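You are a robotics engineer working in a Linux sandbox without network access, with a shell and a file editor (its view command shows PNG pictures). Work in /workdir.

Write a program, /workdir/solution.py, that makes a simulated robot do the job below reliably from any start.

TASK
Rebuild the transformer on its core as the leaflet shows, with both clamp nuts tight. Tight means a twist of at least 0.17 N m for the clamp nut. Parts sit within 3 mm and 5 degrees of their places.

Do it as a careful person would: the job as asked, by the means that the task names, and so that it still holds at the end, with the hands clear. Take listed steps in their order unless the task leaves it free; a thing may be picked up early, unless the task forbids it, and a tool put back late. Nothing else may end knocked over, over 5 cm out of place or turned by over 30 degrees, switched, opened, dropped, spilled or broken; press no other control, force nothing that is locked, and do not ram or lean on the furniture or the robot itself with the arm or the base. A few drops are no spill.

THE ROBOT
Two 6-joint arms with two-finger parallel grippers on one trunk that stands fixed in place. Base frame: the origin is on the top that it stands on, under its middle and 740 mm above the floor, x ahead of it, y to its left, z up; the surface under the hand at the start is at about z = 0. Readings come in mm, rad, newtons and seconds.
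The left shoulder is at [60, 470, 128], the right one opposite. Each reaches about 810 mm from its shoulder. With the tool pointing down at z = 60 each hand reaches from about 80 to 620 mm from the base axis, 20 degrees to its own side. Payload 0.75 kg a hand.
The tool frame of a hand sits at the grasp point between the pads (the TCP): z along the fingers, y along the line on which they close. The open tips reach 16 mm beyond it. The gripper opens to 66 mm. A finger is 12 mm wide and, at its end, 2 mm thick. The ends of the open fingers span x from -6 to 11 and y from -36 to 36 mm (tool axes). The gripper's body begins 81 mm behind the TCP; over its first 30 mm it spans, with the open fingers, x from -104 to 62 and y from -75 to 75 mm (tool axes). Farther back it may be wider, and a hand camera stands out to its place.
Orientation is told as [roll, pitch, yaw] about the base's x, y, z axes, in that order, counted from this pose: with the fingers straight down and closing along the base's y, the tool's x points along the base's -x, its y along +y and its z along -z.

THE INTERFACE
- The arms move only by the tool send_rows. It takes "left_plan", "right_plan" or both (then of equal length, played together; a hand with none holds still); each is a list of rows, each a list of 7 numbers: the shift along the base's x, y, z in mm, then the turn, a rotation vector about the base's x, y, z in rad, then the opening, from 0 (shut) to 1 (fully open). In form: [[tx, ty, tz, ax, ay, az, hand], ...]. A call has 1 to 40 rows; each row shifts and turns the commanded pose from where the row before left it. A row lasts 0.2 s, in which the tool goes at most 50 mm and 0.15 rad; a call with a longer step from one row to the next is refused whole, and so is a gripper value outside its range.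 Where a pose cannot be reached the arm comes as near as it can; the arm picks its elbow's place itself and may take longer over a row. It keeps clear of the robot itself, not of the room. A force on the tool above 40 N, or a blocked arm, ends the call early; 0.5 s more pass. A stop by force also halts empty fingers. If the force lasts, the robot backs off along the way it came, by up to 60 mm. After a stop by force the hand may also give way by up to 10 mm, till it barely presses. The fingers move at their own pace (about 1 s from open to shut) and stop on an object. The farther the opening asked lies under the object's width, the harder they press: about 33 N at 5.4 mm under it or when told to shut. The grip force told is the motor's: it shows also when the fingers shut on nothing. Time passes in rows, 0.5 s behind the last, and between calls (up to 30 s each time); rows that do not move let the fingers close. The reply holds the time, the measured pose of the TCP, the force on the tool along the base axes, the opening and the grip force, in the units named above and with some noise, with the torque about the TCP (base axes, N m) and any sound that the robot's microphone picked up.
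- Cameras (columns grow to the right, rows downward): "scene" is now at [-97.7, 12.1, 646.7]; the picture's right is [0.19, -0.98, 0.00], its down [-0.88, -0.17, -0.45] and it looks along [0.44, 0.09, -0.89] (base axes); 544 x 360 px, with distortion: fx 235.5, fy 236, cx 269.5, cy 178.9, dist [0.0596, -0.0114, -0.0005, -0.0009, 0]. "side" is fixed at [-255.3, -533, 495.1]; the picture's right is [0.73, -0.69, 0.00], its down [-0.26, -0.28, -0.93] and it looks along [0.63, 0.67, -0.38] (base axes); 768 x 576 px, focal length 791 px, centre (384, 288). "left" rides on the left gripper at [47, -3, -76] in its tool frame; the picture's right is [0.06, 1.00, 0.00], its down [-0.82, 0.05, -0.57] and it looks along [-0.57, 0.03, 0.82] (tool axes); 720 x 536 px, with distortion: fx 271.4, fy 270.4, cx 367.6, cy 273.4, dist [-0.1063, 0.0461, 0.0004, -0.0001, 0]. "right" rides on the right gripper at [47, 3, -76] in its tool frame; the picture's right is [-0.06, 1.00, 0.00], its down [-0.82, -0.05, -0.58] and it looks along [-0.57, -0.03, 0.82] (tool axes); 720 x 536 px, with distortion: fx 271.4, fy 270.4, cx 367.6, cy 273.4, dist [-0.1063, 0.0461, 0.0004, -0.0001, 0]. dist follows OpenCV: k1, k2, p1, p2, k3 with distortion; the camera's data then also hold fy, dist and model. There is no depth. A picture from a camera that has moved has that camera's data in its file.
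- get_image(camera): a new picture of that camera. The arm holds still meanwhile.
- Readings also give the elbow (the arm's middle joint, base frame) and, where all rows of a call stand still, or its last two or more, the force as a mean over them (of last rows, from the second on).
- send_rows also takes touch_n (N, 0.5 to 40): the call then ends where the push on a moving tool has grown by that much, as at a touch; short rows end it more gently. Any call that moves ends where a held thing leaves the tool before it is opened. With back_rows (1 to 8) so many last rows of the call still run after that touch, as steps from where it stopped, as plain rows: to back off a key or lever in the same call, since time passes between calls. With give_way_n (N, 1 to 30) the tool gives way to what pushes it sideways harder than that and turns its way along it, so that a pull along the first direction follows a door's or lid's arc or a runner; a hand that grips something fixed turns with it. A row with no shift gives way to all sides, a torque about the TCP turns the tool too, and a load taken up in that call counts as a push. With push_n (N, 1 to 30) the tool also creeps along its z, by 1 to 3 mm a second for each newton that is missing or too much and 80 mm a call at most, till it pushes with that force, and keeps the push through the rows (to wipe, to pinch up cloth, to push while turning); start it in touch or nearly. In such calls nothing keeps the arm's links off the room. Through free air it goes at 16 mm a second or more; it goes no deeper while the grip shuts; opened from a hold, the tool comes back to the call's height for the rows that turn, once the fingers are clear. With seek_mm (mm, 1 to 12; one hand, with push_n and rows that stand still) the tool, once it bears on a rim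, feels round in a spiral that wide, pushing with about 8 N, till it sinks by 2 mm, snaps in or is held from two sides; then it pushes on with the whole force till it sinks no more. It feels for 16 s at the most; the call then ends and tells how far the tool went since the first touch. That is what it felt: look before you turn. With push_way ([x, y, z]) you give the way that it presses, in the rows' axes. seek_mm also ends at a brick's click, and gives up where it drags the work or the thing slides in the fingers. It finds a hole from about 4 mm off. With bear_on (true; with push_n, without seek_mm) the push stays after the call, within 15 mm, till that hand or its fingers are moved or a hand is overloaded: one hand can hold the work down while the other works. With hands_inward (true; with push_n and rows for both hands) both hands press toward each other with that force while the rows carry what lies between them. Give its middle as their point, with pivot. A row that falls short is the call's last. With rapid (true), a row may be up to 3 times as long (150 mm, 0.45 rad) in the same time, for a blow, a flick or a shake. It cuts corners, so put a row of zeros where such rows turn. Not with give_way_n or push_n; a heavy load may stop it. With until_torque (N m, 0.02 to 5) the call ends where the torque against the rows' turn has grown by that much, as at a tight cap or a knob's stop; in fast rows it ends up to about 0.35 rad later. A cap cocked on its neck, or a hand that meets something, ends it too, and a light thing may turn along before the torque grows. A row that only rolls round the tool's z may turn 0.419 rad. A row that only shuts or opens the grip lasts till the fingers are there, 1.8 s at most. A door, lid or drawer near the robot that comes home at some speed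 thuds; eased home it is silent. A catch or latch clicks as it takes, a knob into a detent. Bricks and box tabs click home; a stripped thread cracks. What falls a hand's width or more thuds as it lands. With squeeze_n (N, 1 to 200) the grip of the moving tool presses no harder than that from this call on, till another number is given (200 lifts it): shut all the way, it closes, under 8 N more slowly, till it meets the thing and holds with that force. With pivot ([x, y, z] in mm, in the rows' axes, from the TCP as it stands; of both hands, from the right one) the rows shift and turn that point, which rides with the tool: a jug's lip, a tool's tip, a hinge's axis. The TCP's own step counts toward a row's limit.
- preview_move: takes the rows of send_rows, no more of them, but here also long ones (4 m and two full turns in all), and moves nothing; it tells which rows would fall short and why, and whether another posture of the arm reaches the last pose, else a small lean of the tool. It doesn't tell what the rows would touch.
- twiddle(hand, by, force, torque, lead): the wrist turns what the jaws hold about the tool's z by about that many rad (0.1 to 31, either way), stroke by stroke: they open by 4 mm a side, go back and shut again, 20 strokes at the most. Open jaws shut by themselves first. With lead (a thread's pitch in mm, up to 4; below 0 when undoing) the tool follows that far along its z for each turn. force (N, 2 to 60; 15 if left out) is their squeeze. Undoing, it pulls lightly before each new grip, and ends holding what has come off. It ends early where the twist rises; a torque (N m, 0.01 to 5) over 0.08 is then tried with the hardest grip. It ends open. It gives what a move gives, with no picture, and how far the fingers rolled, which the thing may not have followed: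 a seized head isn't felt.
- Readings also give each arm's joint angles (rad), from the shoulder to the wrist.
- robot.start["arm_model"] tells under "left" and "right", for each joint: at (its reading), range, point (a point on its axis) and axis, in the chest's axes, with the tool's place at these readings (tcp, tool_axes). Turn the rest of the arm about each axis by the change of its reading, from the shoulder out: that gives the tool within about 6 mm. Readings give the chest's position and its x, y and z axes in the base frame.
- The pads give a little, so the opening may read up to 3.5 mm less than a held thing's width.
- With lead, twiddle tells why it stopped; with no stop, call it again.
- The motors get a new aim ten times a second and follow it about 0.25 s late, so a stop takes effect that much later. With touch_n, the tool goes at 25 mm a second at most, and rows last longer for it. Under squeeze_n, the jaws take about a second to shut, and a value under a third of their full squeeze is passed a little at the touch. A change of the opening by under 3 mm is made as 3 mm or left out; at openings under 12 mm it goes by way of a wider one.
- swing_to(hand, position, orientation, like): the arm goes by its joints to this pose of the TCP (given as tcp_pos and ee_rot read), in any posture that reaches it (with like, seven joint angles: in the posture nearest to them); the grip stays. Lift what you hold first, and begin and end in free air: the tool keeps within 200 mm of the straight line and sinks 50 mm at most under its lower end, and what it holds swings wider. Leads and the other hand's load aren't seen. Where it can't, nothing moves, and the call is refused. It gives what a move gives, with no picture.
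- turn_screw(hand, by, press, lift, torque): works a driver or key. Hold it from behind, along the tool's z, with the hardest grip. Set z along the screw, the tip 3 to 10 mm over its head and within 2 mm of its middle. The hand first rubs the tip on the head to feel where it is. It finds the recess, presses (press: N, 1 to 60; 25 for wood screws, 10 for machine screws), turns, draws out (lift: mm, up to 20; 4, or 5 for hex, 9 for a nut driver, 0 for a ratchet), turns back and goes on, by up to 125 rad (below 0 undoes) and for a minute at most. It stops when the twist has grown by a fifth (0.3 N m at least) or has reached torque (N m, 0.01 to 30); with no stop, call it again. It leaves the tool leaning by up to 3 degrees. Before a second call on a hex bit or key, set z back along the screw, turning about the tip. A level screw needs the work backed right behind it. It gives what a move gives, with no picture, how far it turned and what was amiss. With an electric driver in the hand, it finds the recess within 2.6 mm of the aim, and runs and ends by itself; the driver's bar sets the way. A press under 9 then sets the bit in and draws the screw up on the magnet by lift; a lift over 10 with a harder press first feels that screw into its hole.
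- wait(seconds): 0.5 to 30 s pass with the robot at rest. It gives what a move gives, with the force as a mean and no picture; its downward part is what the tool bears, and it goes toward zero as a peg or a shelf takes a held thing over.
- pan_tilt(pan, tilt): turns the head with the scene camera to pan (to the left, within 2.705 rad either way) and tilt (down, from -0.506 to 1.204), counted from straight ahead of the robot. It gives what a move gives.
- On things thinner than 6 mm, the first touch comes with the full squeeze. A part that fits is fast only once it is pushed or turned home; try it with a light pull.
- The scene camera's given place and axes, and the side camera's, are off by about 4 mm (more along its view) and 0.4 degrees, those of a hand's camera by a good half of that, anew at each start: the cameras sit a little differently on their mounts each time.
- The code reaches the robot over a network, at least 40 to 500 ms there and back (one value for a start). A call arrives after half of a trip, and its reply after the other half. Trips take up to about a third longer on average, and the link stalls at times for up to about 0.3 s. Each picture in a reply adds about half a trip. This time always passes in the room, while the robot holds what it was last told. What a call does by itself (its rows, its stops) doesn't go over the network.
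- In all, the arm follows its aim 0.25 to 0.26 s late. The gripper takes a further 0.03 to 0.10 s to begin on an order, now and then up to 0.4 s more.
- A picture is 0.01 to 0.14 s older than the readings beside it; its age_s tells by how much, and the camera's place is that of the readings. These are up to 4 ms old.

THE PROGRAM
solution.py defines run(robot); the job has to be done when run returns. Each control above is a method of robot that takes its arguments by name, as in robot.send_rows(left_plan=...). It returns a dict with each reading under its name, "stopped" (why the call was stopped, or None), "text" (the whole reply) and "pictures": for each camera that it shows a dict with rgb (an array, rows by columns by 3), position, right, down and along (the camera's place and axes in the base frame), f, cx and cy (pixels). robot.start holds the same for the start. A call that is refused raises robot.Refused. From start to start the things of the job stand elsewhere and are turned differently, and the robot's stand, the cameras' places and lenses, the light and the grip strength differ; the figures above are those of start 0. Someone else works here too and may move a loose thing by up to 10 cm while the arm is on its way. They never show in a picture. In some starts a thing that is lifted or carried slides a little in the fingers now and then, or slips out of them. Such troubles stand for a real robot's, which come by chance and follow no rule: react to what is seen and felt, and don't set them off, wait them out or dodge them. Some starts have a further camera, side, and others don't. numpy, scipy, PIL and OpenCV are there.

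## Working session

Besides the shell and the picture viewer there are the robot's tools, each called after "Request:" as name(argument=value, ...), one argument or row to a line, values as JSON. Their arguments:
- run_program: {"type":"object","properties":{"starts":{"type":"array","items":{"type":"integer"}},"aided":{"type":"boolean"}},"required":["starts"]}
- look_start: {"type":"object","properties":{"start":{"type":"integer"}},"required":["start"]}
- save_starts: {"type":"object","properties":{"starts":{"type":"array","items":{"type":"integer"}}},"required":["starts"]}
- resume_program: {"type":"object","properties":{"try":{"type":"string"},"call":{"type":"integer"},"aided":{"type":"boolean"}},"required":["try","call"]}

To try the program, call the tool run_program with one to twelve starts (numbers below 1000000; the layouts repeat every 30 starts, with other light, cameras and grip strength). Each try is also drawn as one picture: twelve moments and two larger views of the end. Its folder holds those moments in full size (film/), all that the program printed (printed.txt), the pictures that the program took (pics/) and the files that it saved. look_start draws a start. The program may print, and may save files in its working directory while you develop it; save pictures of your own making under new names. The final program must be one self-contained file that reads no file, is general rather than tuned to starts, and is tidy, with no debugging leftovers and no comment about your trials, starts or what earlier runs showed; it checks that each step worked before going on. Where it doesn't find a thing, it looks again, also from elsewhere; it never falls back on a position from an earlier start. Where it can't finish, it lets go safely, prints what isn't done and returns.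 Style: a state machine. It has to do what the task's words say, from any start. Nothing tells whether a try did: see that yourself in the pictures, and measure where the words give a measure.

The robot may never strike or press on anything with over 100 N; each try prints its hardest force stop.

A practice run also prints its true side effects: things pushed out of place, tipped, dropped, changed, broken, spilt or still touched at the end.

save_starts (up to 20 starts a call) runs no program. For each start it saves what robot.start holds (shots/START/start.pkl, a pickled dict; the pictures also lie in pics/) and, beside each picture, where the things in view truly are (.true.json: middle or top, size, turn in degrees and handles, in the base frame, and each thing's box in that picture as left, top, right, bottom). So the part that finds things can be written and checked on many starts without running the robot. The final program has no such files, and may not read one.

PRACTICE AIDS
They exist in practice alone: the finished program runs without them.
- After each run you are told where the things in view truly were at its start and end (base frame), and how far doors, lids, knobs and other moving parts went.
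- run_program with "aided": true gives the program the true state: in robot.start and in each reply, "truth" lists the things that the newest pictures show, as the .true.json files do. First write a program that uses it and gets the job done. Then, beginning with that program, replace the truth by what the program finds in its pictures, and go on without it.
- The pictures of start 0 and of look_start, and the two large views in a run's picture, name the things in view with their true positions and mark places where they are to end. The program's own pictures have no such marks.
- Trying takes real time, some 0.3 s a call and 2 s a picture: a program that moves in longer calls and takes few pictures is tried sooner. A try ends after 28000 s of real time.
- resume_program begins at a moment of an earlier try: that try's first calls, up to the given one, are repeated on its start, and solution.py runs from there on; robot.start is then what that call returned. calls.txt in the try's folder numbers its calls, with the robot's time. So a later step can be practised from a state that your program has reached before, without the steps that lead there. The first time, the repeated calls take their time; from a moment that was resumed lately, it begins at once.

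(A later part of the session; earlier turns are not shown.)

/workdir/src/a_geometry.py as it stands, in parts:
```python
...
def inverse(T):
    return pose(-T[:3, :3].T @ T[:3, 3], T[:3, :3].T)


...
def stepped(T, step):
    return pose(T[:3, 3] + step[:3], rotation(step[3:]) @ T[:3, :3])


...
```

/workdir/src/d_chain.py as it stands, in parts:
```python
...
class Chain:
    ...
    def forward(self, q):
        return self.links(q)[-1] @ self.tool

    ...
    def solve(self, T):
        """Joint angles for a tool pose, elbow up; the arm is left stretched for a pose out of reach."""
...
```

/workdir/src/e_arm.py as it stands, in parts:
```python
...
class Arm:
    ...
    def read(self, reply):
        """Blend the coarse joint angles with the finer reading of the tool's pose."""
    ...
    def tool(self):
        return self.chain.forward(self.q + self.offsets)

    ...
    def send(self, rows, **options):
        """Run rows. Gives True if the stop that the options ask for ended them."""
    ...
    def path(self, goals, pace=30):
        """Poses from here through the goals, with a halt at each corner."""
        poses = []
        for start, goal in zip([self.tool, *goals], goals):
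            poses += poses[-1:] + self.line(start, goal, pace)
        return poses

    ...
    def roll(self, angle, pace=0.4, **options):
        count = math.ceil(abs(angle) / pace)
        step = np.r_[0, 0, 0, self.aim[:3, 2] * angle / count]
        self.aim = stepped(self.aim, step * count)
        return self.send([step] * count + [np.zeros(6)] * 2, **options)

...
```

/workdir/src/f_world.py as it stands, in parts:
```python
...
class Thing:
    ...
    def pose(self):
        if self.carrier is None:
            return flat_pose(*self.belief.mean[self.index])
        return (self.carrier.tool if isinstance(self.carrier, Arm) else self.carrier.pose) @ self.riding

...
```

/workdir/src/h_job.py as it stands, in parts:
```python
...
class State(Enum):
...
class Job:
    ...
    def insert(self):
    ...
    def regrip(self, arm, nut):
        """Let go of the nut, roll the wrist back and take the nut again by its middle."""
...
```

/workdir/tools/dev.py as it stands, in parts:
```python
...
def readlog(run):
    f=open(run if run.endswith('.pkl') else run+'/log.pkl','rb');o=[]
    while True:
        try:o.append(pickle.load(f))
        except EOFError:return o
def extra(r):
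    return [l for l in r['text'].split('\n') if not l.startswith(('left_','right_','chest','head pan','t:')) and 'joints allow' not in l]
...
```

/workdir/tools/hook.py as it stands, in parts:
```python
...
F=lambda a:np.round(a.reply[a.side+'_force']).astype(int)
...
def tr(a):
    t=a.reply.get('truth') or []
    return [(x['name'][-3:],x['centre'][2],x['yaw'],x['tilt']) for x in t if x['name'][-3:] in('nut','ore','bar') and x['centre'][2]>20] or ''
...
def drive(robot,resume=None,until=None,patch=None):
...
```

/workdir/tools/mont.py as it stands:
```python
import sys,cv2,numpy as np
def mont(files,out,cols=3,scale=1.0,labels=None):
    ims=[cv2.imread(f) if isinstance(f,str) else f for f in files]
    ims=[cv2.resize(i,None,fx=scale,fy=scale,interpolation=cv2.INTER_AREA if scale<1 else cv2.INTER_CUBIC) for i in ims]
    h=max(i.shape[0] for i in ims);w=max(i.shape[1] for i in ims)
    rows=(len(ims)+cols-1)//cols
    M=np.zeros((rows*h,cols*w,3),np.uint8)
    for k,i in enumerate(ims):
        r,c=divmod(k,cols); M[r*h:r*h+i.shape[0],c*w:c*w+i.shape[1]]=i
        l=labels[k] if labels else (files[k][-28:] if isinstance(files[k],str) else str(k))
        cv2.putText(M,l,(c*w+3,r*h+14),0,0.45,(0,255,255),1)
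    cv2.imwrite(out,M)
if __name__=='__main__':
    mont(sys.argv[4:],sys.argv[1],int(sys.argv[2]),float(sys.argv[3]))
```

```bash
cd /workdir && ls runs | tail -3; cut -c1-230 runs/019_start23/printed.txt | sed -e "s/('ore', 53.0, /(/; s/'nut', //g; s/'bar', //; s/{'until_torque': 0.15}/UT/"
```

```text
017_start23
018_start23
019_start23
== ALIGN call 279 284s 
    move [278 -83 153] err [ 0.8 -0.1 -1.1 -0.1  0.1  0.1] F [1 0 3] 
    v001 c281 core s0.76 n211 chi0 [-0.2 -0.1 -0.  -0.   0.   0. ]
    v002 c281 nut s0.63 n52 chi1 [ 0.2  0.1 -1.8 -0.1  0.5  0. ]
    part vs seat [ 0.5  0.5 34.6  0.4 -0.1 -0.1]
    move [278 -83 143] err [ 0.5  0.4 -0.4 -0.  -0.4  0.1] F [-2  1  2] 
    v003 c283 core s0.77 n171 chi0 [-0.1  0.  -0.   0.   0.   0. ]
    v004 c283 nut s0.65 n52 chi0 [ 0.   0.2 -0.4 -0.   0.1  0. ]
    part vs seat [-0.1  0.6 23.3  0.5 -0.1 -0.1]
    move [278 -83 136] err [-1.7 -0.1 -0.4 -0.   0.1  0. ] F [ 1 -1  2] 
    nudge True 9 calls [-0.23 -0.05 -0.58] [ 0.1  0.5 -0.3]
    v005 c294 core s0.77 n182 chi0 [-0.2 -0.1 -0.1 -0.   0.   0. ]
    v006 c294 nut s0.65 n52 chi0 [-0.   0.1 -0.2  0.   0.1 -0. ]
    part vs seat [ 0.3 -0.5 13.3 -0.4  0.2  0.3]
    nudge True 5 calls [ 0.15 -0.51  0.19] [ 0.3  0.4 -0.4]
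== INSERT call 299 309s 
    dip 0.1 [ 2.  -1.7 12.5 -0.7 -0.   0.4] F [ 0 -2  2]
    dip 1.4 [ 2.4 -1.2 11.1 -0.5 -0.   0.5] F [0 0 3]
    dip 4.6 [ 0.8 -0.8  6.5  0.2  0.7  0.4] F [-4 -7 -1]
    dip 1.0 [ 0.9 -0.7  5.5  0.3  0.7  0.4] F [-2 -2  3]
== RUN_NUT call 303 314s 
    roll [2.95] UT False at 2.80 [277.9 -83.  124.8] F [-5 -9  0] tw 0.04 lead 0.006 [(104.0, 0), (92.0, -76.0, 0), (109.0, 66.0, 0)] op 23.1 
    roll [-5.6] {} False at -2.80 [277.3 -80.8 125.6] F [-2 -4  0] tw -0.03 lead 0.002 [(104.0, 0), (92.0, -76.0, 0), (109.0, 66.0, 0)] op 40.1 
    v007 c308 core s0.81 n134 chi0 [-0.1 -0.2 -0.1 -0.1 -0.   0. ]
    v008 c308 nut s0.84 n75 chi0 [-0.2  0.1  0.2  0.   0.   0. ]
    nudge True 6 calls [-0.53  0.18 -0.62] [  0.3   1.8 133.8]
    closed 23.1 23.4
    nut on core [-67.83   0.2  102.03]
    roll [5.61] UT False at 2.80 [277.9 -82.8 123.6] F [ 5  8 -2] tw 0.09 lead 0.005 [(104.0, 0), (92.0, -77.0, 0), (109.0, 106.0, 0)] op 23.1 
    roll [-5.6] {} False at -2.80 [276.8 -82.3 123.9] F [-4 -6 -2] tw 0.01 lead 0.003 [(104.0, 0), (92.0, -77.0, 0), (109.0, 106.0, 0)] op 40.1 
    v009 c320 core s0.78 n129 chi0 [ 0.  -0.   0.1 -0.  -0.  -0. ]
    v010 c320 nut s0.77 n75 chi0 [-0.3  0.  -0.5  0.   0.   0. ]
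    nudge True 5 calls [-0.2  -0.19  0.38] [ -0.1   1.4 134.1]
    closed 23.3 22.9
    nut on core [-67.91   0.27 101.32]
    roll [5.6] UT False at 2.80 [277.8 -82.5 121.3] F [ 0 -1 -2] tw 0.01 lead 0.002 [(104.0, 0), (92.0, -77.0, 0), (108.0, 147.0, 0)] op 23.3 
    roll [-5.6] {} False at -2.80 [277.5 -81.8 121.5] F [-1 -1  1] tw -0.04 lead 0.003 [(104.0, 0), (92.0, -77.0, 0), (108.0, 147.0, 0)] op 40.3 
    v011 c331 core s0.80 n134 chi0 [-0.1 -0.2  0.  -0.   0.  -0. ]
    v012 c331 nut s0.79 n75 chi0 [-0.3  0.  -0.3  0.   0.   0. ]
    nudge True 4 calls [-0.26  0.08 -0.06] [ -0.4   1.4 134. ]
    closed 23.1 23.0
    nut on core [-67.89   0.25 100.41]
    roll [5.6] UT False at 2.80 [277.8 -82.8 120.6] F [0 0 0] tw 0.06 lead 0.001 [(104.0, 0), (92.0, -77.0, 0), (107.0, -173.0, 0)] op 23.1 
    roll [-5.61] {} False at -2.80 [277.7 -81.5 120.2] F [-1 -2 -1] tw -0.07 lead 0.005 [(104.0, 0), (92.0, -77.0, 0), (107.0, -173.0, 0)] op 40.1 
    v013 c341 core s0.79 n135 chi0 [ 0.  -0.1  0.  -0.  -0.   0. ]
    v014 c341 nut s0.79 n75 chi0 [-0.2  0.2 -0.2  0.   0.   0. ]
    nudge True 2 calls [ 0.64  0.03 -0.07] [ -0.4   1.3 133.6]
    closed 23.1 23.1
    nut on core [-67.78   0.16  99.53]
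    roll [5.6] UT False at 2.80 [277.7 -82.4 119.9] F [-1 -3  0] tw 0.11 lead 0.006 [(104.0, 0), (92.0, -77.0, 0), (106.0, -134.0, 0)] op 23.1 
    roll [-5.6] {} False at -2.80 [277.3 -80.  120. ] F [4 3 2] tw -0.03 lead 0.001 [(104.0, 0), (92.0, -77.0, 0), (106.0, -134.0, 0)] op 40.1 
    v015 c349 core s0.82 n135 chi0 [-0.1  0.1  0.1  0.   0.   0. ]
    v016 c349 nut s0.77 n75 chi0 [-0.3  0.1 -0.3  0.   0.   0. ]
    nudge True 7 calls [ 0.25 -0.34 -0.4 ] [ -0.7   1.5 133.6]
    closed 23.3 23.6
    nut on core [-67.85   0.28  98.72]
    roll [5.6] UT False at 2.80 [277.5 -82.9 119.4] F [ 0 -2  0] tw 0.00 lead 0.001 [(104.0, 0), (92.0, -77.0, 0), (105.0, -94.0, 0)] op 23.3 
    roll [-5.6] {} False at -2.80 [276.3 -82.2 119.3] F [-2 -6 -1] tw 0.02 lead 0.007 [(104.0, 0), (92.0, -77.0, 0), (105.0, -94.0, 0)] op 40.3 
    v017 c362 core s0.81 n123 chi0 [ 0.1 -0.2  0.  -0.  -0.  -0. ]
    v018 c362 nut s0.81 n75 chi0 [-0.2  0.1 -0.3  0.   0.   0. ]
    nudge True 8 calls [ 0.16  0.53 -1.13] [ -0.7   2.  133.3]
    closed 23.3 22.8
    nut on core [-67.89   0.21  97.69]
    move [278 -81 159] err [ 0.8 -0.2  2.6  0.2  0.   0.1] F [ 1  1 -4] 
== CHECK call 374 425s 
    v019 c375 core s0.73 n172 chi1 [ 0.5 -0.  -0.  -0.  -0.1 -0.1]
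    v020 c375 nut s0.79 n68 chi0 [-0.4 -0.2  0.2  0.   0.  -0. ]
nut: [-0.1  0.4  0.2] mm, [ 0. -0. -0.] degrees from its seat
== PLAN call 375 426s 
== TAKE call 375 427s ('left', array([521., 213.]), 'lean 0', 'seat', '0.0')
    move [ 280 -451  230] err [ 4.1 -1.4  2.7 -0.3  0.4 -0.1] F [ 0  0 -4] 
    move [521 213  82] err [-1.9  0.6  6.6 -0.1 -0.1  0.1] F [-11   8  -1] 
    v021 c378 nut s0.62 n66 chi0 [-0.3  0.8  0.1  0.  -0.  -0.1]
    move [520 214  42] err [-0.3 -0.4 -3.9  0.1  0.4 -0.5] F [2 0 3] 
    v022 c380 nut s0.57 n70 chi1 [ 0.6  0.3  0.3  0.  -0.   0.2]
    move [521 214  36] err [ 1.5 -0.8  4.4 -0.3 -0.4  0.2] F [-8  6  0] 
    move [521 214  24] err [-0.9  0.8 -4.8  0.2  0.3  0.2] F [ 2 -2  4] 
    nudge True 2 calls [0.08 0.07 0.23] [-0.  -0.1  0.3]
    closed 22.9 22.8
== ALIGN call 385 440s 
    move [246  49 153] err [-0.6 -1.3  2.2 -0.6 -0.5 -0.1] F [-4  7 -5] 
    v023 c387 core s0.73 n171 chi0 [-0.2  0.3 -0.2  0.   0.   0. ]
    v024 c387 nut s0.68 n50 chi2 [ 0.5 -1.6  2.1 -1.2 -0.3  0. ]
    part vs seat [-0.5 -1.  35.3  0.3  0.6  0.1]
    move [245  51 138] err [-0.6  0.7 -4.3  0.7  0.1 -0.3] F [ 1 -1  4] 
    v025 c389 core s0.70 n178 chi1 [-0.2  0.5 -0.2  0.1  0.1  0. ]
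    v026 c389 nut s0.68 n51 chi0 [-0.   0.3  0.3 -0.1  0.  -0. ]
    part vs seat [-0.9 -0.4 27.9  0.1  0.7  0.3]
    move [245  50 131] err [-0.6  1.3 -0.3  0.3  0.3 -0. ] F [ 0 -2  4] 
    nudge True 1 calls [-0.28 -0.07 -0.54] [-0.3  0.   0.1]
    v027 c392 core s0.75 n148 chi1 [-0.1  0.5 -0.3  0.1  0.  -0. ]
    v028 c392 nut s0.69 n50 chi0 [-0.  -0.1 -0.  -0.3 -0.1 -0. ]
    part vs seat [-0.3 -0.2 13.5 -0.1 -0.  -0.1]
    nudge True 0 calls [-0.17  0.12 -0.65] [-0.   0.1  0.1]
== INSERT call 392 452s 
    dip 3.1 [ 0.9  0.3 10.3 -0.  -0.4 -0.1] F [ 1 -2  3]
    dip 3.1 [ 0.8  0.1  7.2  0.1 -0.8 -0.1] F [-4  7  1]
    dip 0.2 [ 0.7  0.   7.   0.1 -0.8 -0.1] F [-1  6  3]
    dip 1.9 [ 0.6  0.   5.1  0.1 -1.2 -0.2] F [-2  7  3]
== RUN_NUT call 396 459s 
    roll [2.68] UT False at 2.79 [246.3  48.  118.8] F [0 0 2] tw 0.06 lead 0.009 [(104.0, 0), (92.0, -77.0, 0), (110.0, -94.0, 0), (105.0, -94.0, 0)] op 23.1 
    roll [-5.59] {} False at -2.80 [247.5  46.7 117. ] F [ 0  0 -1] tw 0.01 lead 0.002 [(104.0, 0), (92.0, -77.0, 0), (110.0, -94.0, 0), (105.0, -94.0, 0)] op 39.9 
    v029 c401 core s0.81 n91 chi1 [-0.4  0.5 -0.1  0.1  0.1  0. ]
    v030 c401 nut s0.67 n76 chi0 [-0.2  0.1  1.4  0.   0.   0. ]
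    nudge True 4 calls [ 0.13  0.63 -1.08] [ -1.6   2.1 -90.6]
    closed 23.3 23.0
    nut on core [ 68.13   0.2  102.16]
    roll [5.6] UT False at 2.79 [245.5  49.1 124.3] F [ 1 -2 -1] tw 0.02 lead 0.008 [(104.0, 0), (92.0, -77.0, 0), (109.0, -57.0, 0), (105.0, -94.0, 0)] op 23.3 
    roll [-5.59] {} False at -2.80 [245.8  50.  121. ] F [-1  4 -2] tw -0.01 lead 0.000 [(104.0, 0), (92.0, -77.0, 0), (109.0, -57.0, 0), (105.0, -94.0, 0)] op 40.3 
    v031 c411 core s0.83 n91 chi0 [-0.1  0.3 -0.1  0.   0.   0. ]
    v032 c411 nut s0.73 n76 chi0 [-0.2  0.2 -1.2  0.   0.   0. ]
    nudge True 0 calls [-0.27 -0.42  0.96] [ -1.3   2.1 -90.5]
    closed 23.3 22.7
    nut on core [ 68.24   0.13 101.22]
    roll [5.6] UT False at 2.79 [245.5  49.3 121.1] F [-3  9 -1] tw 0.02 lead 0.006 [(104.0, 0), (92.0, -77.0, 0), (108.0, -13.0, 0), (105.0, -94.0, 0)] op 23.3 
    roll [-5.59] {} False at -2.80 [246.2  48.1 118.6] F [-1  3 -2] tw -0.00 lead 0.002 [(104.0, 0), (92.0, -77.0, 0), (108.0, -13.0, 0), (105.0, -94.0, 0)] op 40.3 
    v033 c417 core s0.84 n91 chi0 [-0.   0.1 -0.1  0.   0.   0. ]
    v034 c417 nut s0.69 n76 chi0 [-0.1  0.1 -0.6  0.   0.   0. ]
    nudge True 12 calls [ 0.19 -0.76  0.87] [ -1.3   2.1 -90.8]
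    closed 23.1 22.9
    nut on core [ 68.11   0.12 100.46]
    roll [5.6] UT False at 2.79 [245.   49.5 120.7] F [ 1 -3 -2] tw 0.05 lead 0.007 [(104.0, 0), (92.0, -77.0, 0), (107.0, 26.0, 0), (105.0, -94.0, 0)] op 23.1 
    roll [-5.59] {} False at -2.80 [245.4  50.4 118.7] F [-2  7 -2] tw -0.05 lead 0.001 [(104.0, 0), (92.0, -77.0, 0), (107.0, 26.0, 0), (105.0, -94.0, 0)] op 40.1 
    v035 c435 core s0.83 n91 chi0 [-0.1  0.2 -0.1  0.   0.   0. ]
    v036 c435 nut s0.66 n76 chi0 [-0.1  0.2 -1.1  0.   0.   0. ]
    nudge True 4 calls [-0.29  0.46  0.43] [ -0.4   1.8 -90.6]
    closed 23.3 23.4
    nut on core [68.18  0.05 99.5 ]
    roll [5.6] UT False at 2.80 [245.6  49.  119.7] F [-1  3 -3] tw -0.00 lead 0.005 [(104.0, 0), (92.0, -77.0, 0), (106.0, 65.0, 0), (105.0, -94.0, 0)] op 23.3 
    roll [-5.6] {} False at -2.80 [246.1  47.8 117.5] F [ 0  1 -2] tw 0.02 lead 0.001 [(104.0, 0), (92.0, -77.0, 0), (106.0, 65.0, 0), (105.0, -94.0, 0)] op 40.3 
    v037 c445 core s0.83 n93 chi0 [ 0.1 -0.  -0.1 -0.  -0.   0. ]
    v038 c445 nut s0.69 n76 chi0 [-0.1  0.1 -0.8  0.   0.   0. ]
    nudge True 3 calls [-0.65  0.07  0.81] [ -0.1   1.7 -90.5]
    closed 23.3 22.8
    nut on core [68.15  0.04 98.42]
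    roll [5.6] UT False at 2.79 [245.9  49.  117.7] F [ 1 -3  0] tw 0.04 lead 0.008 [(104.0, 0), (92.0, -77.0, 0), (105.0, 108.0, 0), (105.0, -94.0, 0)] op 23.1 
    roll [-5.59] {} False at -2.80 [247.7  47.8 116.6] F [ 0  1 -1] tw 0.01 lead 0.002 [(104.0, 0), (92.0, -77.0, 0), (105.0, 108.0, 0), (105.0, -94.0, 0)] op 40.1 
    v039 c454 core s0.83 n94 chi0 [ 0.1  0.1 -0.1  0.  -0.   0. ]
    v040 c454 nut s0.67 n76 chi0 [-0.2  0.1 -0.5  0.   0.   0. ]
    nudge True 4 calls [-0.52 -0.17  0.57] [  0.4   1.4 -90.3]
    closed 23.1 23.3
    nut on core [68.1   0.18 97.52]
    roll [5.6] UT False at 2.79 [245.6  49.1 117.3] F [-2  2 -2] tw 0.05 lead 0.007 [(104.0, 0), (92.0, -77.0, 0), (104.0, 150.0, 0), (105.0, -94.0, 0)] op 23.1 
    roll [-5.59] {} False at -2.80 [246.8  47.3 115.6] F [-1  3 -2] tw 0.01 lead 0.002 [(104.0, 0), (92.0, -77.0, 0), (104.0, 150.0, 0), (105.0, -94.0, 0)] op 40.1 
    v041 c464 core s0.84 n94 chi0 [-0.1 -0.1 -0.1 -0.   0.  -0. ]
    v042 c464 nut s0.61 n76 chi0 [-0.2  0.1 -0.4  0.   0.   0. ]
    nudge True 5 calls [0.09 0.18 0.39] [  0.9   1.2 -90.5]
    closed 23.3 22.7
    nut on core [68.09  0.15 96.73]
    roll [5.6] UT True at 1.33 [249.2  51.7 117.7] F [-2  4  0] tw -0.13 lead 0.000 [(104.0, 0), (92.0, -76.0, 1), (104.0, 1.0, 0), (105.0, -94.0, 0)] op 22.7 
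== TIGHTEN call 471 594s 
    roll [-4.11] {} False at -2.81 [246.6  51.4 113.7] F [ 0  2 -2] tw -0.01 lead 0.025 [(104.0, 0), (92.0, -76.0, 1), (104.0, 2.0, 0), (105.0, -94.0, 0)] op 39.7 
    v043 c475 core s0.83 n92 chi0 [ 0.1  0.  -0.1  0.  -0.   0. ]
    v044 c475 nut s0.61 n76 chi0 [-0.2  0.1 -1.   0.   0.   0. ]
    nudge True 3 calls [-0.43  0.11 -0.91] [  2.2   1.4 -90.9]
    closed 23.3 22.8
    nut on core [68.13  0.15 96.28]
    roll [0.04] {} False at -2.79 [245.3  49.  117.9] F [  4 -10   0] tw 0.13 lead 0.040 [(104.0, 0), (92.0, -76.0, 1), (104.0, 1.0, 0), (105.0, -94.0, 0)] op 23.3 
    roll [0.04] {} False at -2.75 [245.2  49.2 118. ] F [ 1 -3 -2] tw 0.08 lead 0.042 [(104.0, 0), (92.0, -76.0, 1), (104.0, 1.0, 0), (105.0, -94.0, 0)] op 23.3 
    roll [0.04] {} False at -2.71 [245.2  49.  118.1] F [  4 -10   0] tw 0.09 lead 0.044 [(104.0, 0), (92.0, -76.0, 1), (104.0, 1.0, 0), (105.0, -94.0, 0)] op 23.3 
    roll [0.04] {} False at -2.67 [245.2  49.1 118.1] F [ 2 -4  0] tw 0.10 lead 0.045 [(104.0, 0), (92.0, -76.0, 1), (104.0, 0.0, 0), (105.0, -94.0, 0)] op 23.3 
    roll [0.04] {} False at -2.63 [245.2  49.2 118.2] F [ 3 -8  1] tw 0.12 lead 0.041 [(104.0, 0), (92.0, -76.0, 1), (104.0, 0.0, 0), (105.0, -94.0, 0)] op 23.3 
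    roll [0.04] {} False at -2.59 [245.1  49.1 118.1] F [  4 -10   0] tw 0.11 lead 0.045 [(104.0, 0), (92.0, -76.0, 1), (104.0, -1.0, 0), (105.0, -94.0, 0)] op 23.1 
    roll [0.04] {} False at -2.55 [245.3  49.2 118.2] F [ 1 -2 -1] tw 0.16 lead 0.049 [(104.0, 0), (92.0, -76.0, 1), (104.0, -2.0, 0), (105.0, -94.0, 0)] op 23.1 
    roll [0.04] {} False at -2.51 [245.2  49.2 118.2] F [ 2 -6  0] tw 0.12 lead 0.045 [(104.0, 0), (92.0, -76.0, 1), (104.0, -3.0, 0), (105.0, -94.0, 0)] op 23.1 
    roll [0.04] {} False at -2.47 [245.2  49.2 118.3] F [ 1 -2 -1] tw 0.17 lead 0.043 [(104.0, 0), (92.0, -76.0, 1), (104.0, -3.0, 0), (105.0, -94.0, 0)] op 23.1 
    roll [0.04] {} False at -2.43 [245.1  49.1 118.4] F [  4 -10   0] tw 0.11 lead 0.046 [(104.0, 0), (92.0, -76.0, 1), (104.0, -4.0, 0), (105.0, -94.0, 0)] op 23.1 
    roll [0.04] {} False at -2.39 [245.1  49.1 118.6] F [ 3 -8  0] tw 0.15 lead 0.046 [(104.0, 0), (92.0, -76.0, 1), (104.0, -5.0, 0), (105.0, -94.0, 0)] op 23.1 
    roll [0.04] {} False at -2.36 [245.   49.1 118.6] F [ 4 -9  0] tw 0.14 lead 0.052 [(104.0, 0), (92.0, -76.0, 1), (104.0, -6.0, 0), (105.0, -94.0, 0)] op 23.1 
    roll [0.04] {} False at -2.32 [245.   48.9 118.7] F [ 2 -4 -1] tw 0.14 lead 0.053 [(104.0, 0), (92.0, -76.0, 1), (104.0, -7.0, 0), (105.0, -94.0, 0)] op 23.3 
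    roll [0.04] {} False at -2.28 [244.8  48.8 118.7] F [ 0  0 -4] tw 0.17 lead 0.053 [(104.0, 0), (92.0, -76.0, 1), (104.0, -8.0, 0), (105.0, -94.0, 0)] op 23.3 
    roll [0.04] {} False at -2.24 [244.6  48.5 118.8] F [ 1 -3 -2] tw 0.22 lead 0.051 [(104.0, 0), (92.0, -76.0, 1), (104.0, -9.0, 0), (105.0, -94.0, 0)] op 23.3 
    roll [0.04] {} False at -2.19 [244.5  48.4 118.6] F [ 1 -3 -1] tw 0.20 lead 0.050 [(103.0, 0), (92.0, -76.0, 1), (104.0, -10.0, 0), (105.0, -94.0, 0)] op 23.3 
    roll [0.04] {} False at -2.15 [244.3  48.2 118.6] F [ 1 -3  0] tw 0.20 lead 0.047 [(103.0, 0), (92.0, -76.0, 1), (104.0, -11.0, 0), (105.0, -94.0, 0)] op 23.3 
    roll [0.04] {} False at -2.11 [244.   48.  118.9] F [-2  5 -6] tw 0.16 lead 0.046 [(103.0, 0), (92.0, -76.0, 1), (104.0, -12.0, 0), (105.0, -94.0, 0)] op 23.1 
    roll [0.04] {} False at -2.07 [243.7  47.8 119.2] F [ 0 -2  0] tw 0.19 lead 0.047 [(103.0, 0), (92.0, -76.0, 1), (104.0, -13.0, 0), (105.0, -94.0, 0)] op 23.1 
    roll [0.04] {} False at -2.02 [243.2  47.5 119.2] F [ 1 -5 -1] tw 0.17 lead 0.040 [(103.0, 0), (92.0, -76.0, 1), (104.0, -13.0, 0), (105.0, -94.0, 0)] op 23.1 
    move [243  47 159] err [ 4.3 -1.9  1.4 -0.6 -0.1 -0.2] F [ 1  0 -5] 
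== CHECK call 502 660s 
    v045 c503 core s0.66 n214 chi2 [-0.6 -0.1 -0.2  0.   0.  -0. ]
    v046 c503 nut s0.70 n70 chi0 [-0.   0.1 -0.5 -0.1  0.1 -0. ]
nut: [ 0.1 -0.  -0.5] mm, [ 0.1  0.  -0. ] degrees from its seat
== PLAN call 503 661s 
== TAKE call 503 661s ('right', array([278., -83.]), 'lean 0', 'seat', '0.3')
    move [280 451 230] err [ 1.8 -1.5 -2.8  1.  -0.1  0.2] F [-2  0 -4] 
    move [278 -83 178] err [-0.5 -3.4  3.7 -0.2  0.2 -0.4] F [-5 -8 -2] 
    v047 c506 core s0.85 n238 chi0 [-0.2 -0.3 -0.1 -0.   0.   0. ]
    v048 c506 nut s0.78 n65 chi0 [ 0.3  0.7 -0.  -0.  -0.   0. ]
    move [278 -83 138] err [ 0.6 -0.6  0.2  0.2 -0.1 -0.2] F [1 1 2] 
    v049 c508 core s0.84 n201 chi0 [-0.1 -0.1 -0.1 -0.   0.  -0. ]
    v050 c508 nut s0.66 n71 chi0 [ 0.   0.3 -0.3  0.1  0.  -0. ]
    move [278 -82 132] err [-0.7  0.  -0.6  0.2  0.   0.2] F [0 1 3] 
    move [278 -82 120] err [-1.4 -0.5 -1.4 -0.3 -0.2  0.1] F [0 0 3] 
    nudge True 2 calls [ 0.53 -0.29 -0.34] [ 0.1 -0.4  0. ]
    closed 23.1 22.5
== RUN_NUT call 513 675s 
    roll [3.48] UT False at 2.79 [278.1 -83.6 116.5] F [-3 -6  2] tw 0.10 lead 0.011 [(103.0, 0), (92.0, -76.0, 0), (104.0, -13.0, 0), (104.0, 70.0, 0)] op 23.1 
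    roll [-5.59] {} False at -2.80 [275.1 -81.2 115.3] F [-3 -6 -2] tw 0.03 lead 0.004 [(103.0, 0), (92.0, -76.0, 0), (104.0, -13.0, 0), (104.0, 70.0, 0)] op 39.9 
    v051 c518 core s0.78 n134 chi0 [-0.2 -0.   0.1 -0.   0.  -0. ]
    v052 c518 nut s0.75 n75 chi0 [-0.1  0.   1.4  0.   0.   0. ]
    nudge True 8 calls [0.27 0.11 0.49] [  1.1   0.5 134.8]
    closed 23.3 22.5
    nut on core [-67.92   0.13  97.31]
    roll [5.6] UT True at -0.72 [278.1 -83.  118.4] F [-2 -6  0] tw -0.07 lead 0.000 [(103.0, 0), (92.0, -76.0, 0), (104.0, -13.0, 0), (104.0, -27.0, 0)] op 23.1 
== TIGHTEN call 528 703s 
    roll [0.04] {} False at -0.72 [278.2 -83.1 118.4] F [-2 -4  0] tw 0.14 lead 0.034 [(103.0, 0), (92.0, -76.0, 0), (104.0, -13.0, 0), (104.0, -27.0, 0)] op 23.1 
    roll [0.04] {} False at -0.67 [278.2 -83.3 118.4] F [ 0 -2  0] tw 0.15 lead 0.031 [(103.0, 0), (92.0, -77.0, 0), (104.0, -13.0, 0), (104.0, -28.0, 0)] op 23.1 
    roll [0.04] {} False at -0.64 [278.3 -83.4 118.5] F [-4 -5  0] tw 0.15 lead 0.033 [(103.0, 0), (92.0, -77.0, 0), (104.0, -13.0, 0), (104.0, -29.0, 0)] op 23.1 
    roll [0.04] {} False at -0.60 [278.3 -83.5 118.4] F [-1 -3  3] tw 0.18 lead 0.035 [(103.0, 0), (92.0, -77.0, 0), (104.0, -13.0, 0), (104.0, -30.0, 0)] op 23.1 
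    roll [0.04] {} False at -0.56 [278.3 -83.7 118.4] F [-1 -2  2] tw 0.22 lead 0.037 [(103.0, 0), (92.0, -77.0, 0), (104.0, -13.0, 0), (104.0, -31.0, 0)] op 23.1 
    roll [0.04] {} False at -0.52 [278.3 -83.7 118.4] F [2 0 4] tw 0.23 lead 0.037 [(103.0, 0), (92.0, -77.0, 0), (104.0, -13.0, 0), (104.0, -33.0, 0)] op 23.1 
    roll [0.04] {} False at -0.48 [278.2 -83.9 118.4] F [ 0 -2  2] tw 0.17 lead 0.037 [(103.0, 0), (92.0, -77.0, 0), (104.0, -13.0, 0), (104.0, -35.0, 0)] op 23.1 
    roll [0.04] {} False at -0.44 [278.1 -83.9 118.4] F [-3 -7 -1] tw 0.18 lead 0.038 [(103.0, 0), (92.0, -77.0, 0), (104.0, -13.0, 0), (104.0, -37.0, 0)] op 23.1 
    roll [0.04] {} False at -0.41 [278.2 -83.9 118.4] F [-3 -6  0] tw 0.18 lead 0.043 [(103.0, 0), (92.0, -77.0, 0), (104.0, -13.0, 0), (104.0, -39.0, 0)] op 23.1 
    roll [0.04] {} False at -0.36 [278.1 -83.9 118.4] F [-4 -7 -1] tw 0.17 lead 0.041 [(103.0, 0), (92.0, -77.0, 0), (104.0, -13.0, 0), (104.0, -41.0, 0)] op 23.1 
    roll [0.04] {} False at -0.32 [278.1 -83.9 118.3] F [-4 -8  2] tw 0.21 lead 0.038 [(103.0, 0), (92.0, -77.0, 0), (104.0, -13.0, 0), (104.0, -43.0, 0)] op 23.1 
    roll [0.04] {} False at -0.29 [278.1 -83.9 118.3] F [-5 -7  0] tw 0.20 lead 0.045 [(103.0, 0), (92.0, -77.0, 0), (104.0, -13.0, 0), (104.0, -45.0, 0)] op 23.1 
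    roll [0.04] {} False at -0.25 [278.  -83.9 118.3] F [-4 -7  0] tw 0.21 lead 0.044 [(103.0, 0), (92.0, -77.0, 0), (104.0, -13.0, 0), (104.0, -48.0, 0)] op 23.1 
    roll [0.04] {} False at -0.21 [278.  -83.9 118.3] F [-2 -3  2] tw 0.19 lead 0.045 [(103.0, 0), (92.0, -77.0, 0), (104.0, -13.0, 0), (104.0, -50.0, 0)] op 23.1 
    roll [0.04] {} False at -0.17 [277.9 -83.9 118.3] F [1 0 3] tw 0.20 lead 0.043 [(103.0, 0), (92.0, -77.0, 0), (104.0, -13.0, 0), (104.0, -52.0, 0)] op 23.1 
    roll [0.04] {} False at -0.12 [277.8 -84.  118.3] F [2 2 7] tw 0.14 lead 0.037 [(103.0, 0), (92.0, -77.0, 0), (104.0, -13.0, 0), (104.0, -55.0, 0)] op 23.1 
    roll [0.04] {} False at -0.09 [277.8 -83.9 118.3] F [ 0 -1  4] tw 0.20 lead 0.044 [(103.0, 0), (92.0, -77.0, 0), (104.0, -13.0, 0), (104.0, -56.0, 0)] op 23.1 
    roll [0.04] {} False at -0.05 [277.7 -84.  118.3] F [1 0 3] tw 0.23 lead 0.042 [(103.0, 0), (92.0, -77.0, 0), (104.0, -13.0, 0), (104.0, -59.0, 0)] op 23.1 
    roll [0.04] {} False at -0.00 [277.7 -84.  118.4] F [-3 -8  0] tw 0.22 lead 0.040 [(103.0, 0), (92.0, -77.0, 0), (104.0, -13.0, 0), (104.0, -61.0, 0)] op 23.1 
    roll [0.04] {} False at 0.03 [277.6 -84.1 118.4] F [ -4 -10   0] tw 0.20 lead 0.044 [(103.0, 0), (92.0, -77.0, 0), (104.0, -13.0, 0), (104.0, -62.0, 0)] op 23.1 
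    move [278 -83 159] err [-0.1 -0.6  3.6  0.5 -0.3  0.2] F [ 1  2 -5] 
== CHECK call 551 766s 
    v053 c552 core s0.76 n178 chi0 [-0.3 -0.1 -0.1 -0.   0.   0. ]
    v054 c552 nut s0.83 n67 chi0 [-0.1  0.2 -0.2  0.  -0.   0. ]
nut: [ 0.2  0.  -0.2] mm, [-0. -0.  0.] degrees from its seat
== PLAN call 552 767s 
== FINISH call 552 767s 
    move [ 280 -451  230] err [ 5.   3.8  0.7  0.  -0.  -0.2] F [ 1  0 -4] 
```

```bash
cd /workdir && ls runs/019_start23/*.pkl | tr '\n' ' '; cat > solution.py <<'EOF'
import sys; sys.path.insert(0,'/workdir/tools')
from hook import *
def tighten(j):
    _, arm, nut, _, _, seat = j.trip
    def probe(n,step):
        for _ in range(n):
            arm.aim=stepped(arm.aim,np.r_[0,0,0,arm.aim[:3,2]*step])
            arm.send([np.r_[0,0,0,arm.aim[:3,2]*step]]+[np.zeros(6)]*5)
            print('  at %.2f tw %.3f lead %.3f'%(arm.rolled,arm.twist,abs(arm.chain.solve(arm.aim)[5]-arm.q[5])),F(arm),arm.tool[:3,3].round(1),arm.opening,arm.reply[arm.side+'_finger_force'],[x[2:] for x in tr(arm)],[e for e in extra(arm.reply) if 'so far' not in e])
    probe(34,0.1)
    j.regrip(arm,nut)
    probe(20,0.1)
    j.regrip(arm,nut)
    arm.roll(0.01)
    for k in range(2):
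        r=arm.robot.twiddle(hand=arm.side,by=3,force=60,torque=0.3,lead=1.0);arm.read(r);print(r['text'],tr(arm))
    return State.END
Job.tighten=tighten
def run(robot):
    drive(robot,resume='019_start23/ck528_TIGHTEN')
EOF
```

```text
runs/019_start23/ck279_ALIGN.pkl runs/019_start23/ck299_INSERT.pkl runs/019_start23/ck303_RUN_NUT.pkl runs/019_start23/ck374_CHECK.pkl runs/019_start23/ck375_TAKE.pkl runs/019_start23/ck385_ALIGN.pkl runs/019_start23/ck392_INSERT.pkl runs/019_start23/ck396_RUN_NUT.pkl runs/019_start23/ck471_TIGHTEN.pkl runs/019_start23/ck502_CHECK.pkl runs/019_start23/ck503_TAKE.pkl runs/019_start23/ck513_RUN_NUT.pkl runs/019_start23/ck528_TIGHTEN.pkl runs/019_start23/ck551_CHECK.pkl runs/019_start23/ck552_FINISH.pkl runs/019_start23/fits.pkl runs/019_start23/log.pkl 
```

Request:
resume_program(
  try="019_start23",
  call=528,
  aided=true,
)

```text
start 23: the program ran to its end; ended at 791 s after 24 calls; force stops 0; side effects: tf nut1 is still touched; picture: runs/020_start23/film.png
truly, at the start (base frame, mm): transformer core middle [264.0, -16.0, 53.0], turned 104.0 degrees; bare winding middle [302.0, 304.0, 10.0], turned -35.0 degrees; taped winding middle [390.0, -182.0, 10.0], turned -149.0 degrees; iron yoke middle [331.0, 158.0, 8.0], turned -136.0 degrees; clamp bar middle [421.0, 69.0, 5.0], turned -81.0 degrees; small iron shunt middle [420.0, -94.0, 5.0], turned 91.0 degrees; small iron shunt middle [304.0, -286.0, 5.0], turned -113.0 degrees; clamp nut middle [523.0, 214.0, 7.0], turned 136.0 degrees; clamp nut middle [283.0, -188.0, 7.0], turned -140.0 degrees; leaflet middle [625.0, -62.0, 133.0], turned -91.0 degrees
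truly, at the end (base frame, mm): transformer core middle [264.0, -16.0, 53.0], turned 104.0 degrees; bare winding middle [264.0, -16.0, 33.0], turned -77.0 degrees; taped winding middle [265.0, -15.0, 61.0], turned -77.0 degrees; iron yoke middle [265.0, -17.0, 79.0], turned -77.0 degrees; clamp bar middle [265.0, -16.0, 92.0], turned -77.0 degrees; clamp nut middle [248.0, 50.0, 104.0], turned -13.0 degrees; clamp nut middle [280.0, -82.0, 104.0], turned -109.0 degrees; leaflet middle [625.0, -62.0, 133.0], turned -91.0 degrees
] [278.1 -83.9 118.4] 23.1 22.6 [(103.0, 0), (-77.0, 0), (-13.0, 0), (-41.0, 0)] []
  at -0.26 tw 0.156 lead 0.034 [ 0 -2  3] [277.9 -84.2 118.4] 23.1 23.6 [(103.0, 0), (-77.0, 0), (-13.0, 0), (-46.0, 0)] []
  at -0.16 tw 0.162 lead 0.038 [0 0 4] [277.8 -84.1 118.4] 23.1 22.7 [(103.0, 0), (-77.0, 0), (-13.0, 0), (-51.0, 0)] []
  at -0.06 tw 0.210 lead 0.036 [ 2 -1  5] [277.8 -84.2 118.4] 23.1 23.0 [(103.0, 0), (-77.0, 0), (-13.0, 0), (-57.0, 0)] []
  at 0.04 tw 0.157 lead 0.041 [-1 -3  2] [277.7 -84.2 118.4] 23.1 23.1 [(103.0, 0), (-77.0, 0), (-13.0, 0), (-63.0, 0)] []
  at 0.13 tw 0.192 lead 0.043 [-3 -7  0] [277.6 -84.1 118.4] 23.1 22.3 [(103.0, 0), (-77.0, 0), (-13.0, 0), (-68.0, 0)] []
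  at 0.24 tw 0.208 lead 0.039 [-2 -5  2] [277.4 -84.  118.4] 23.1 23.7 [(103.0, 0), (-77.0, 0), (-13.0, 0), (-74.0, 0)] []
  at 0.33 tw 0.219 lead 0.044 [-3 -6  3] [277.3 -84.  118.4] 23.1 22.5 [(103.0, 0), (-77.0, 0), (-13.0, 0), (-79.0, 0)] []
  at 0.44 tw 0.204 lead 0.042 [-3 -4  4] [277.  -83.9 118.4] 23.1 23.3 [(103.0, 0), (-77.0, 0), (-13.0, 0), (-85.0, 0)] []
  at 0.53 tw 0.208 lead 0.043 [ 0 -1  5] [276.9 -83.8 118.4] 23.1 23.1 [(103.0, 0), (-77.0, 0), (-13.0, 0), (-90.0, 0)] []
  at 0.63 tw 0.170 lead 0.045 [ 0 -2  5] [276.7 -83.7 118.4] 23.1 23.0 [(103.0, 0), (-77.0, 0), (-13.0, 0), (-95.0, 0)] []
  at 0.73 tw 0.212 lead 0.046 [0 0 6] [276.5 -83.6 118.3] 23.1 22.9 [(103.0, 0), (-77.0, 0), (-13.0, 0), (-100.0, 0)] []
  at 0.85 tw 0.142 lead 0.031 [ 0 -1  5] [275.4 -83.5 118.3] 22.9 22.7 [(104.0, 0), (-77.0, 0), (-13.0, 0), (-102.0, 0)] []
  at 0.94 tw 0.205 lead 0.036 [-1 -4  3] [274.8 -83.5 118.4] 22.9 22.7 [(104.0, 0), (-77.0, 0), (-13.0, 0), (-103.0, 0)] []
  at 1.04 tw 0.124 lead 0.032 [-3 -4  5] [273.7 -83.2 118.3] 22.7 23.2 [(104.0, 0), (-77.0, 0), (-13.0, 0), (-103.0, 0)] []
  at 1.15 tw 0.090 lead 0.027 [-3 -3  6] [272.5 -82.8 118.2] 22.1 22.7 [(104.0, 0), (-77.0, 0), (-13.0, 0), (-103.0, 0)] []
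  at 1.26 tw -0.041 lead 0.016 [-3 -3  6] [270.8 -81.9 118.1] 21.2 22.6 [(104.0, 0), (-77.0, 0), (-13.0, 0), (-103.0, 0)] []
  at 1.37 tw -0.041 lead 0.012 [-4 -1  5] [269.9 -80.9 117.6] 20.2 23.4 [(104.0, 0), (-77.0, 0), (-13.0, 0), (-103.0, 0)] []
  at 1.44 tw 0.178 lead 0.035 [-3 -2  6] [268.7 -80.2 117.5] 19.3 23.2 [(104.0, 0), (-77.0, 0), (-13.0, 0), (-105.0, 0)] []
  at 1.53 tw 0.239 lead 0.043 [-7 -8  0] [268.5 -79.3 117.4] 19.3 23.0 [(104.0, 0), (-77.0, 0), (-13.0, 0), (-109.0, 0)] []
TIGHTEN: the part slipped out of the fingers
== RECOVER call 552 429s
```

```bash
cd /workdir && cat runs/020_start23/printed.txt | head -12; tail -5 runs/020_start23/calls.txt; python - <<'EOF'
import sys;sys.path.insert(0,'tools')
from lib import *
L=readlog('runs/020_start23')
print(L[-1][2]['text'])
print([t for t in L[-1][2]['truth'] if 'nut' in t['name']])
EOF
cat tools/nutexp.py | head -80; grep -l twiddle runs/*/calls.txt
```

```text
== TIGHTEN call 528 345s 
  at -0.65 tw 0.152 lead 0.030 [-2 -3  1] [278.4 -83.3 118.6] 23.1 23.4 [(103.0, 0), (-77.0, 0), (-13.0, 0), (-28.0, 0)] []
  at -0.56 tw 0.177 lead 0.032 [ 0 -2  1] [278.3 -83.7 118.5] 23.1 23.1 [(103.0, 0), (-77.0, 0), (-13.0, 0), (-31.0, 0)] []
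  at -0.45 tw 0.153 lead 0.031 [-1 -1  2] [278.2 -83.9 118.5] 23.1 23.2 [(103.0, 0), (-77.0, 0), (-13.0, 0), (-36.0, 0)] []
  at -0.36 tw 0.181 lead 0.038 [1 3 7] [278.1 -83.9 118.4] 23.1 22.6 [(103.0, 0), (-77.0, 0), (-13.0, 0), (-41.0, 0)] []
  at -0.26 tw 0.156 lead 0.034 [ 0 -2  3] [277.9 -84.2 118.4] 23.1 23.6 [(103.0, 0), (-77.0, 0), (-13.0, 0), (-46.0, 0)] []
  at -0.16 tw 0.162 lead 0.038 [0 0 4] [277.8 -84.1 118.4] 23.1 22.7 [(103.0, 0), (-77.0, 0), (-13.0, 0), (-51.0, 0)] []
  at -0.06 tw 0.210 lead 0.036 [ 2 -1  5] [277.8 -84.2 118.4] 23.1 23.0 [(103.0, 0), (-77.0, 0), (-13.0, 0), (-57.0, 0)] []
  at 0.04 tw 0.157 lead 0.041 [-1 -3  2] [277.7 -84.2 118.4] 23.1 23.1 [(103.0, 0), (-77.0, 0), (-13.0, 0), (-63.0, 0)] []
  at 0.13 tw 0.192 lead 0.043 [-3 -7  0] [277.6 -84.1 118.4] 23.1 22.3 [(103.0, 0), (-77.0, 0), (-13.0, 0), (-68.0, 0)] []
  at 0.24 tw 0.208 lead 0.039 [-2 -5  2] [277.4 -84.  118.4] 23.1 23.7 [(103.0, 0), (-77.0, 0), (-13.0, 0), (-74.0, 0)] []
  at 0.33 tw 0.219 lead 0.044 [-3 -6  3] [277.3 -84.  118.4] 23.1 22.5 [(103.0, 0), (-77.0, 0), (-13.0, 0), (-79.0, 0)] []
548 783.5 s send_rows
549 785.3 s send_rows
550 787.1 s send_rows
551 788.9 s send_rows
552 790.8 s send_rows
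t: 790.8
left_tcp_pos: [285.7, 458.1, 233.5]
left_ee_rot: [0.031, -0.024, 0.029]
left_force: [0.4, 0.1, -0.4]
left_mean force: [0.02, 0.23, -0.06]
left_wrist_torque: [0.0, 0.03, -0.01]
left_opening: 42.0
left_finger_force: 0.0
left_joint angles: [0.082, -0.454, 0.0, 1.993, -0.033, 1.583, 0.112]
left_elbow: [-18.0, 476.0, 423.9]
right_tcp_pos: [268.8, -76.4, 118.2]
right_ee_rot: [0.0, 0.04, -0.593]
right_force: [-4.9, -3.9, 0.9]
right_mean force: [-5.34, -2.73, -0.12]
right_wrist_torque: [0.21, -0.12, 0.16]
right_opening: 17.8
right_finger_force: 23.1
right_joint angles: [1.065, 0.332, 0.0, 1.489, 0.042, 1.318, 1.646]
right_elbow: [134.9, -334.9, 391.8]
right joints allow a turn about the tool's z of: [1.396, -4.712]
chest position: [-0.1, -0.1, 128.1]
chest axes: [[1.0, 0.0, 0.0], [0.0, 1.0, 0.0], [0.0, 0.0, 1.0]]
head pan, tilt: [0.054, 1.14]
[{'name': 'clamp nut', 'centre': [248.0, 50.0, 104.0], 'size': [24.0, 24.0, 14.0], 'yaw': -13.0, 'tilt': 0, 'foot_top_z': [97.0, 111.0]}, {'name': 'clamp nut', 'centre': [280.0, -82.0, 104.0], 'size': [24.0, 24.0, 14.0], 'yaw': -109.0, 'tilt': 0, 'foot_top_z': [97.0, 111.0]}]
from exp import *
def nuts(x,a,seat,L):
    z=lambda:(inverse(L)@a.tool@x.held[1])[2,3]
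    def tr():
        r=x.r.get_image(camera=a.side);print('   truth',[(t['centre'],t['yaw']) for t in r['truth'] if t['name'][-3:] in('nut','ore') and t['centre'][2]>20],x.r.n)
    for k in range(4):
        d=a.dip(2.5);print('dip',d,z(),a.reply[a.side+'_force'])
        if z()<106 and d<0.7:break
    stud=apply(L,(68,0,0));zt=stud[2]+97+17.7+6
    for k in range(12):
        st=x.turn(a,4.8,12,until_torque=0.15);tr()
        if st:break
        a.dip(-0.6);a.set_grip(36);print('  opened',a.tool[:3,3]);x.turn(a,-4.8,12);zt=stud[2]+max(103-0.76*k,97)+17.7+4
        G=pose((*stud[:2],zt),a.tool[:3,:3]);x.nudge(a,G,(0,0,12),0.5);a.set_grip(0);print('  closed',a.opening,a.tool[:3,3],x.r.n)
    x.checkpoint('tight')
    for k in range(10):x.turn(a,0.03,2);tr()
runs/008_start10/calls.txt
```

```bash
cd /workdir && grep -n -i -B2 -A12 twiddle runs/008_start10/printed.txt | head -60; grep -n -B3 -A6 twiddle runs/008_start10/solution.py; cat > solution.py <<'EOF'
import sys; sys.path.insert(0,'/workdir/tools')
from hook import *
def tighten(j):
    _, arm, nut, _, _, seat = j.trip
    def tw(**k):
        r=arm.robot.twiddle(hand=arm.side,**k);arm.read(r);arm.width=None
        print('TW',k,'t',r['t'],'at %.2f tw %.3f'%(arm.rolled,arm.twist),F(arm),arm.tool[:3,3].round(1),arm.opening,r['stopped'],[x[2:] for x in tr(arm)],extra(r))
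        arm.way[:]=0;arm.aim=arm.chain.forward(arm.q+arm.lag(arm.q));arm.grip=arm.opening/66
    for tq in (0.17,0.2,0.25,0.3,0.4,0.6):
        j.regrip(arm,nut)
        arm.roll(2.0,until_torque=0.02) if 0 else None
        tw(by=3,force=60,torque=tq,lead=1.0)
        nut.carrier=arm;nut.riding=inverse(arm.tool)@j.core_seen@pose((seat.x,0,97))
    return State.END
Job.tighten=tighten
def run(robot):
    drive(robot,resume='019_start23/ck528_TIGHTEN')
EOF
```

```text
7-def run(robot):
8-    robot=Log(robot);print(robot.start.keys())
9-    for k in range(8):
10:        r=robot.twiddle(hand='left',by=6.28,lead=1.0,torque=0.25);show(r)
11-        nut(robot.get_image(camera='left'))
```

Request:
resume_program(
  try="019_start23",
  call=528,
  aided=true,
)

```text
start 23: the program ran to its end; ended at 837 s after 36 calls; force stops 0; side effects: tf nut1 is still touched; picture: runs/021_start23/film.png
truly, at the start (base frame, mm): transformer core middle [264.0, -16.0, 53.0], turned 104.0 degrees; bare winding middle [302.0, 304.0, 10.0], turned -35.0 degrees; taped winding middle [390.0, -182.0, 10.0], turned -149.0 degrees; iron yoke middle [331.0, 158.0, 8.0], turned -136.0 degrees; clamp bar middle [421.0, 69.0, 5.0], turned -81.0 degrees; small iron shunt middle [420.0, -94.0, 5.0], turned 91.0 degrees; small iron shunt middle [304.0, -286.0, 5.0], turned -113.0 degrees; clamp nut middle [523.0, 214.0, 7.0], turned 136.0 degrees; clamp nut middle [283.0, -188.0, 7.0], turned -140.0 degrees; leaflet middle [625.0, -62.0, 133.0], turned -91.0 degrees
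truly, at the end (base frame, mm): transformer core middle [254.0, -18.0, 60.0], turned 104.0 degrees; bare winding middle [258.0, -18.0, 39.0], turned -76.0 degrees; taped winding middle [253.0, -18.0, 67.0], turned -76.0 degrees; iron yoke middle [250.0, -20.0, 85.0], turned -76.0 degrees; clamp bar middle [248.0, -21.0, 98.0], turned -76.0 degrees; small iron shunt middle [262.0, -40.0, 53.0], turned -76.0 degrees; clamp nut middle [228.0, 45.0, 109.0], turned -13.0 degrees; clamp nut middle [261.0, -87.0, 110.0], turned -23.0 degrees; leaflet middle [625.0, -62.0, 133.0], turned -91.0 degrees
0.1 -0.2  0.  -0.  -0.  -0. ]
    v002 c532 nut s0.79 n75 chi0 [-0.2 -0.  -1.1  0.   0.   0. ]
    nudge True 6 calls [0.18 0.1  0.1 ] [  0.2   0.9 134.8]
    closed 23.1 23.2
    nut on core [-67.96   0.22  97.02]
TW {'by': 3, 'force': 60, 'torque': 0.17, 'lead': 1.0} t 775.9 at -1.78 tw -0.009 [1 2 1] [286.5 -84.7 116.8] 37.0 the twist at the wrist rose to the torque asked for [(103.0, 0), (-77.0, 0), (-13.0, 0), (-36.0, 0)] ['fingers rolled: 1.012', 'strokes: 2', 'stopped: the twist at the wrist rose to the torque asked for']
    roll [-1.02] {} False at -2.79 [286.2 -84.3 115.9] F [3 5 1] tw -0.02 lead 0.007 [('ore', 53.0, 103.0, 0), ('bar', 92.0, -77.0, 0), ('nut', 104.0, -13.0, 0), ('nut', 104.0, -36.0, 0)] op 39.9 
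    v003 c544 core s0.77 n204 chi0 [-0.1  0.1 -0.  -0.   0.  -0. ]
    v004 c544 nut s0.76 n68 chi0 [-0.1  0.  -0.   0.   0.   0. ]
    nudge True 2 calls [-0.2  -0.21  0.89] [ -1.    1.8 134.1]
    closed 23.3 23.0
    nut on core [-67.94   0.11  96.85]
TW {'by': 3, 'force': 60, 'torque': 0.2, 'lead': 1.0} t 797.5 at -2.28 tw -0.010 [ 0  0 -1] [279.  -82.2 117. ] 37.2 the twist at the wrist rose to the torque asked for [(103.0, 0), (-77.0, 0), (-13.0, 0), (-52.0, 0)] ['fingers rolled: 0.506', 'strokes: 2', 'stopped: the twist at the wrist rose to the torque asked for']
    roll [-0.52] {} False at -2.79 [279.5 -82.5 117.1] F [-2 -3 -2] tw -0.00 lead 0.006 [('ore', 53.0, 103.0, 0), ('bar', 92.0, -77.0, 0), ('nut', 104.0, -13.0, 0), ('nut', 104.0, -52.0, 0)] op 40.1 
    v005 c552 core s0.79 n140 chi0 [-0.1  0.1  0.   0.   0.  -0. ]
    v006 c552 nut s0.77 n75 chi0 [-0.3  0.1 -0.2  0.   0.   0. ]
    nudge True 6 calls [-0.38  0.4   0.46] [ -1.4   2.4 133.4]
    closed 23.3 23.6
    nut on core [-67.85   0.23  96.83]
TW {'by': 3, 'force': 60, 'torque': 0.25, 'lead': 1.0} t 832.7 at -0.41 tw 0.016 [-1 -1 -2] [ 280.6 -100.8  114.4] 56.9 it turns too hard, or the strokes slip, at about 0.12 N m [(104.0, 0), (-76.0, 0), (-12.0, 0), (-23.0, 0)] ['fingers rolled: 1.902', 'strokes: 3', 'stopped: it turns too hard, or the strokes slip, at about 0.12 N m']
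    roll [-2.39] {} False at -2.76 [291.7 -98.3 121.8] F [7 9 6] tw -0.32 lead 0.043 [('ore', 60.0, 104.0, 11), ('bar', 98.0, -76.0, 11), ('nut', 109.0, -13.0, 11), ('nut', 110.0, -23.0, 11)] op 40.3 
    v007 c564 core s0.49 n234 chi9 [-1.4 -1.   0.2 -0.1  0.2  0.2]
    v008 c564 nut s0.20 n51 chi0 [ 0.  -0.2  0.5  0.   0.   0. ]
TIGHTEN: the nut isn't seen on the core
== RECOVER call 564 102s
```

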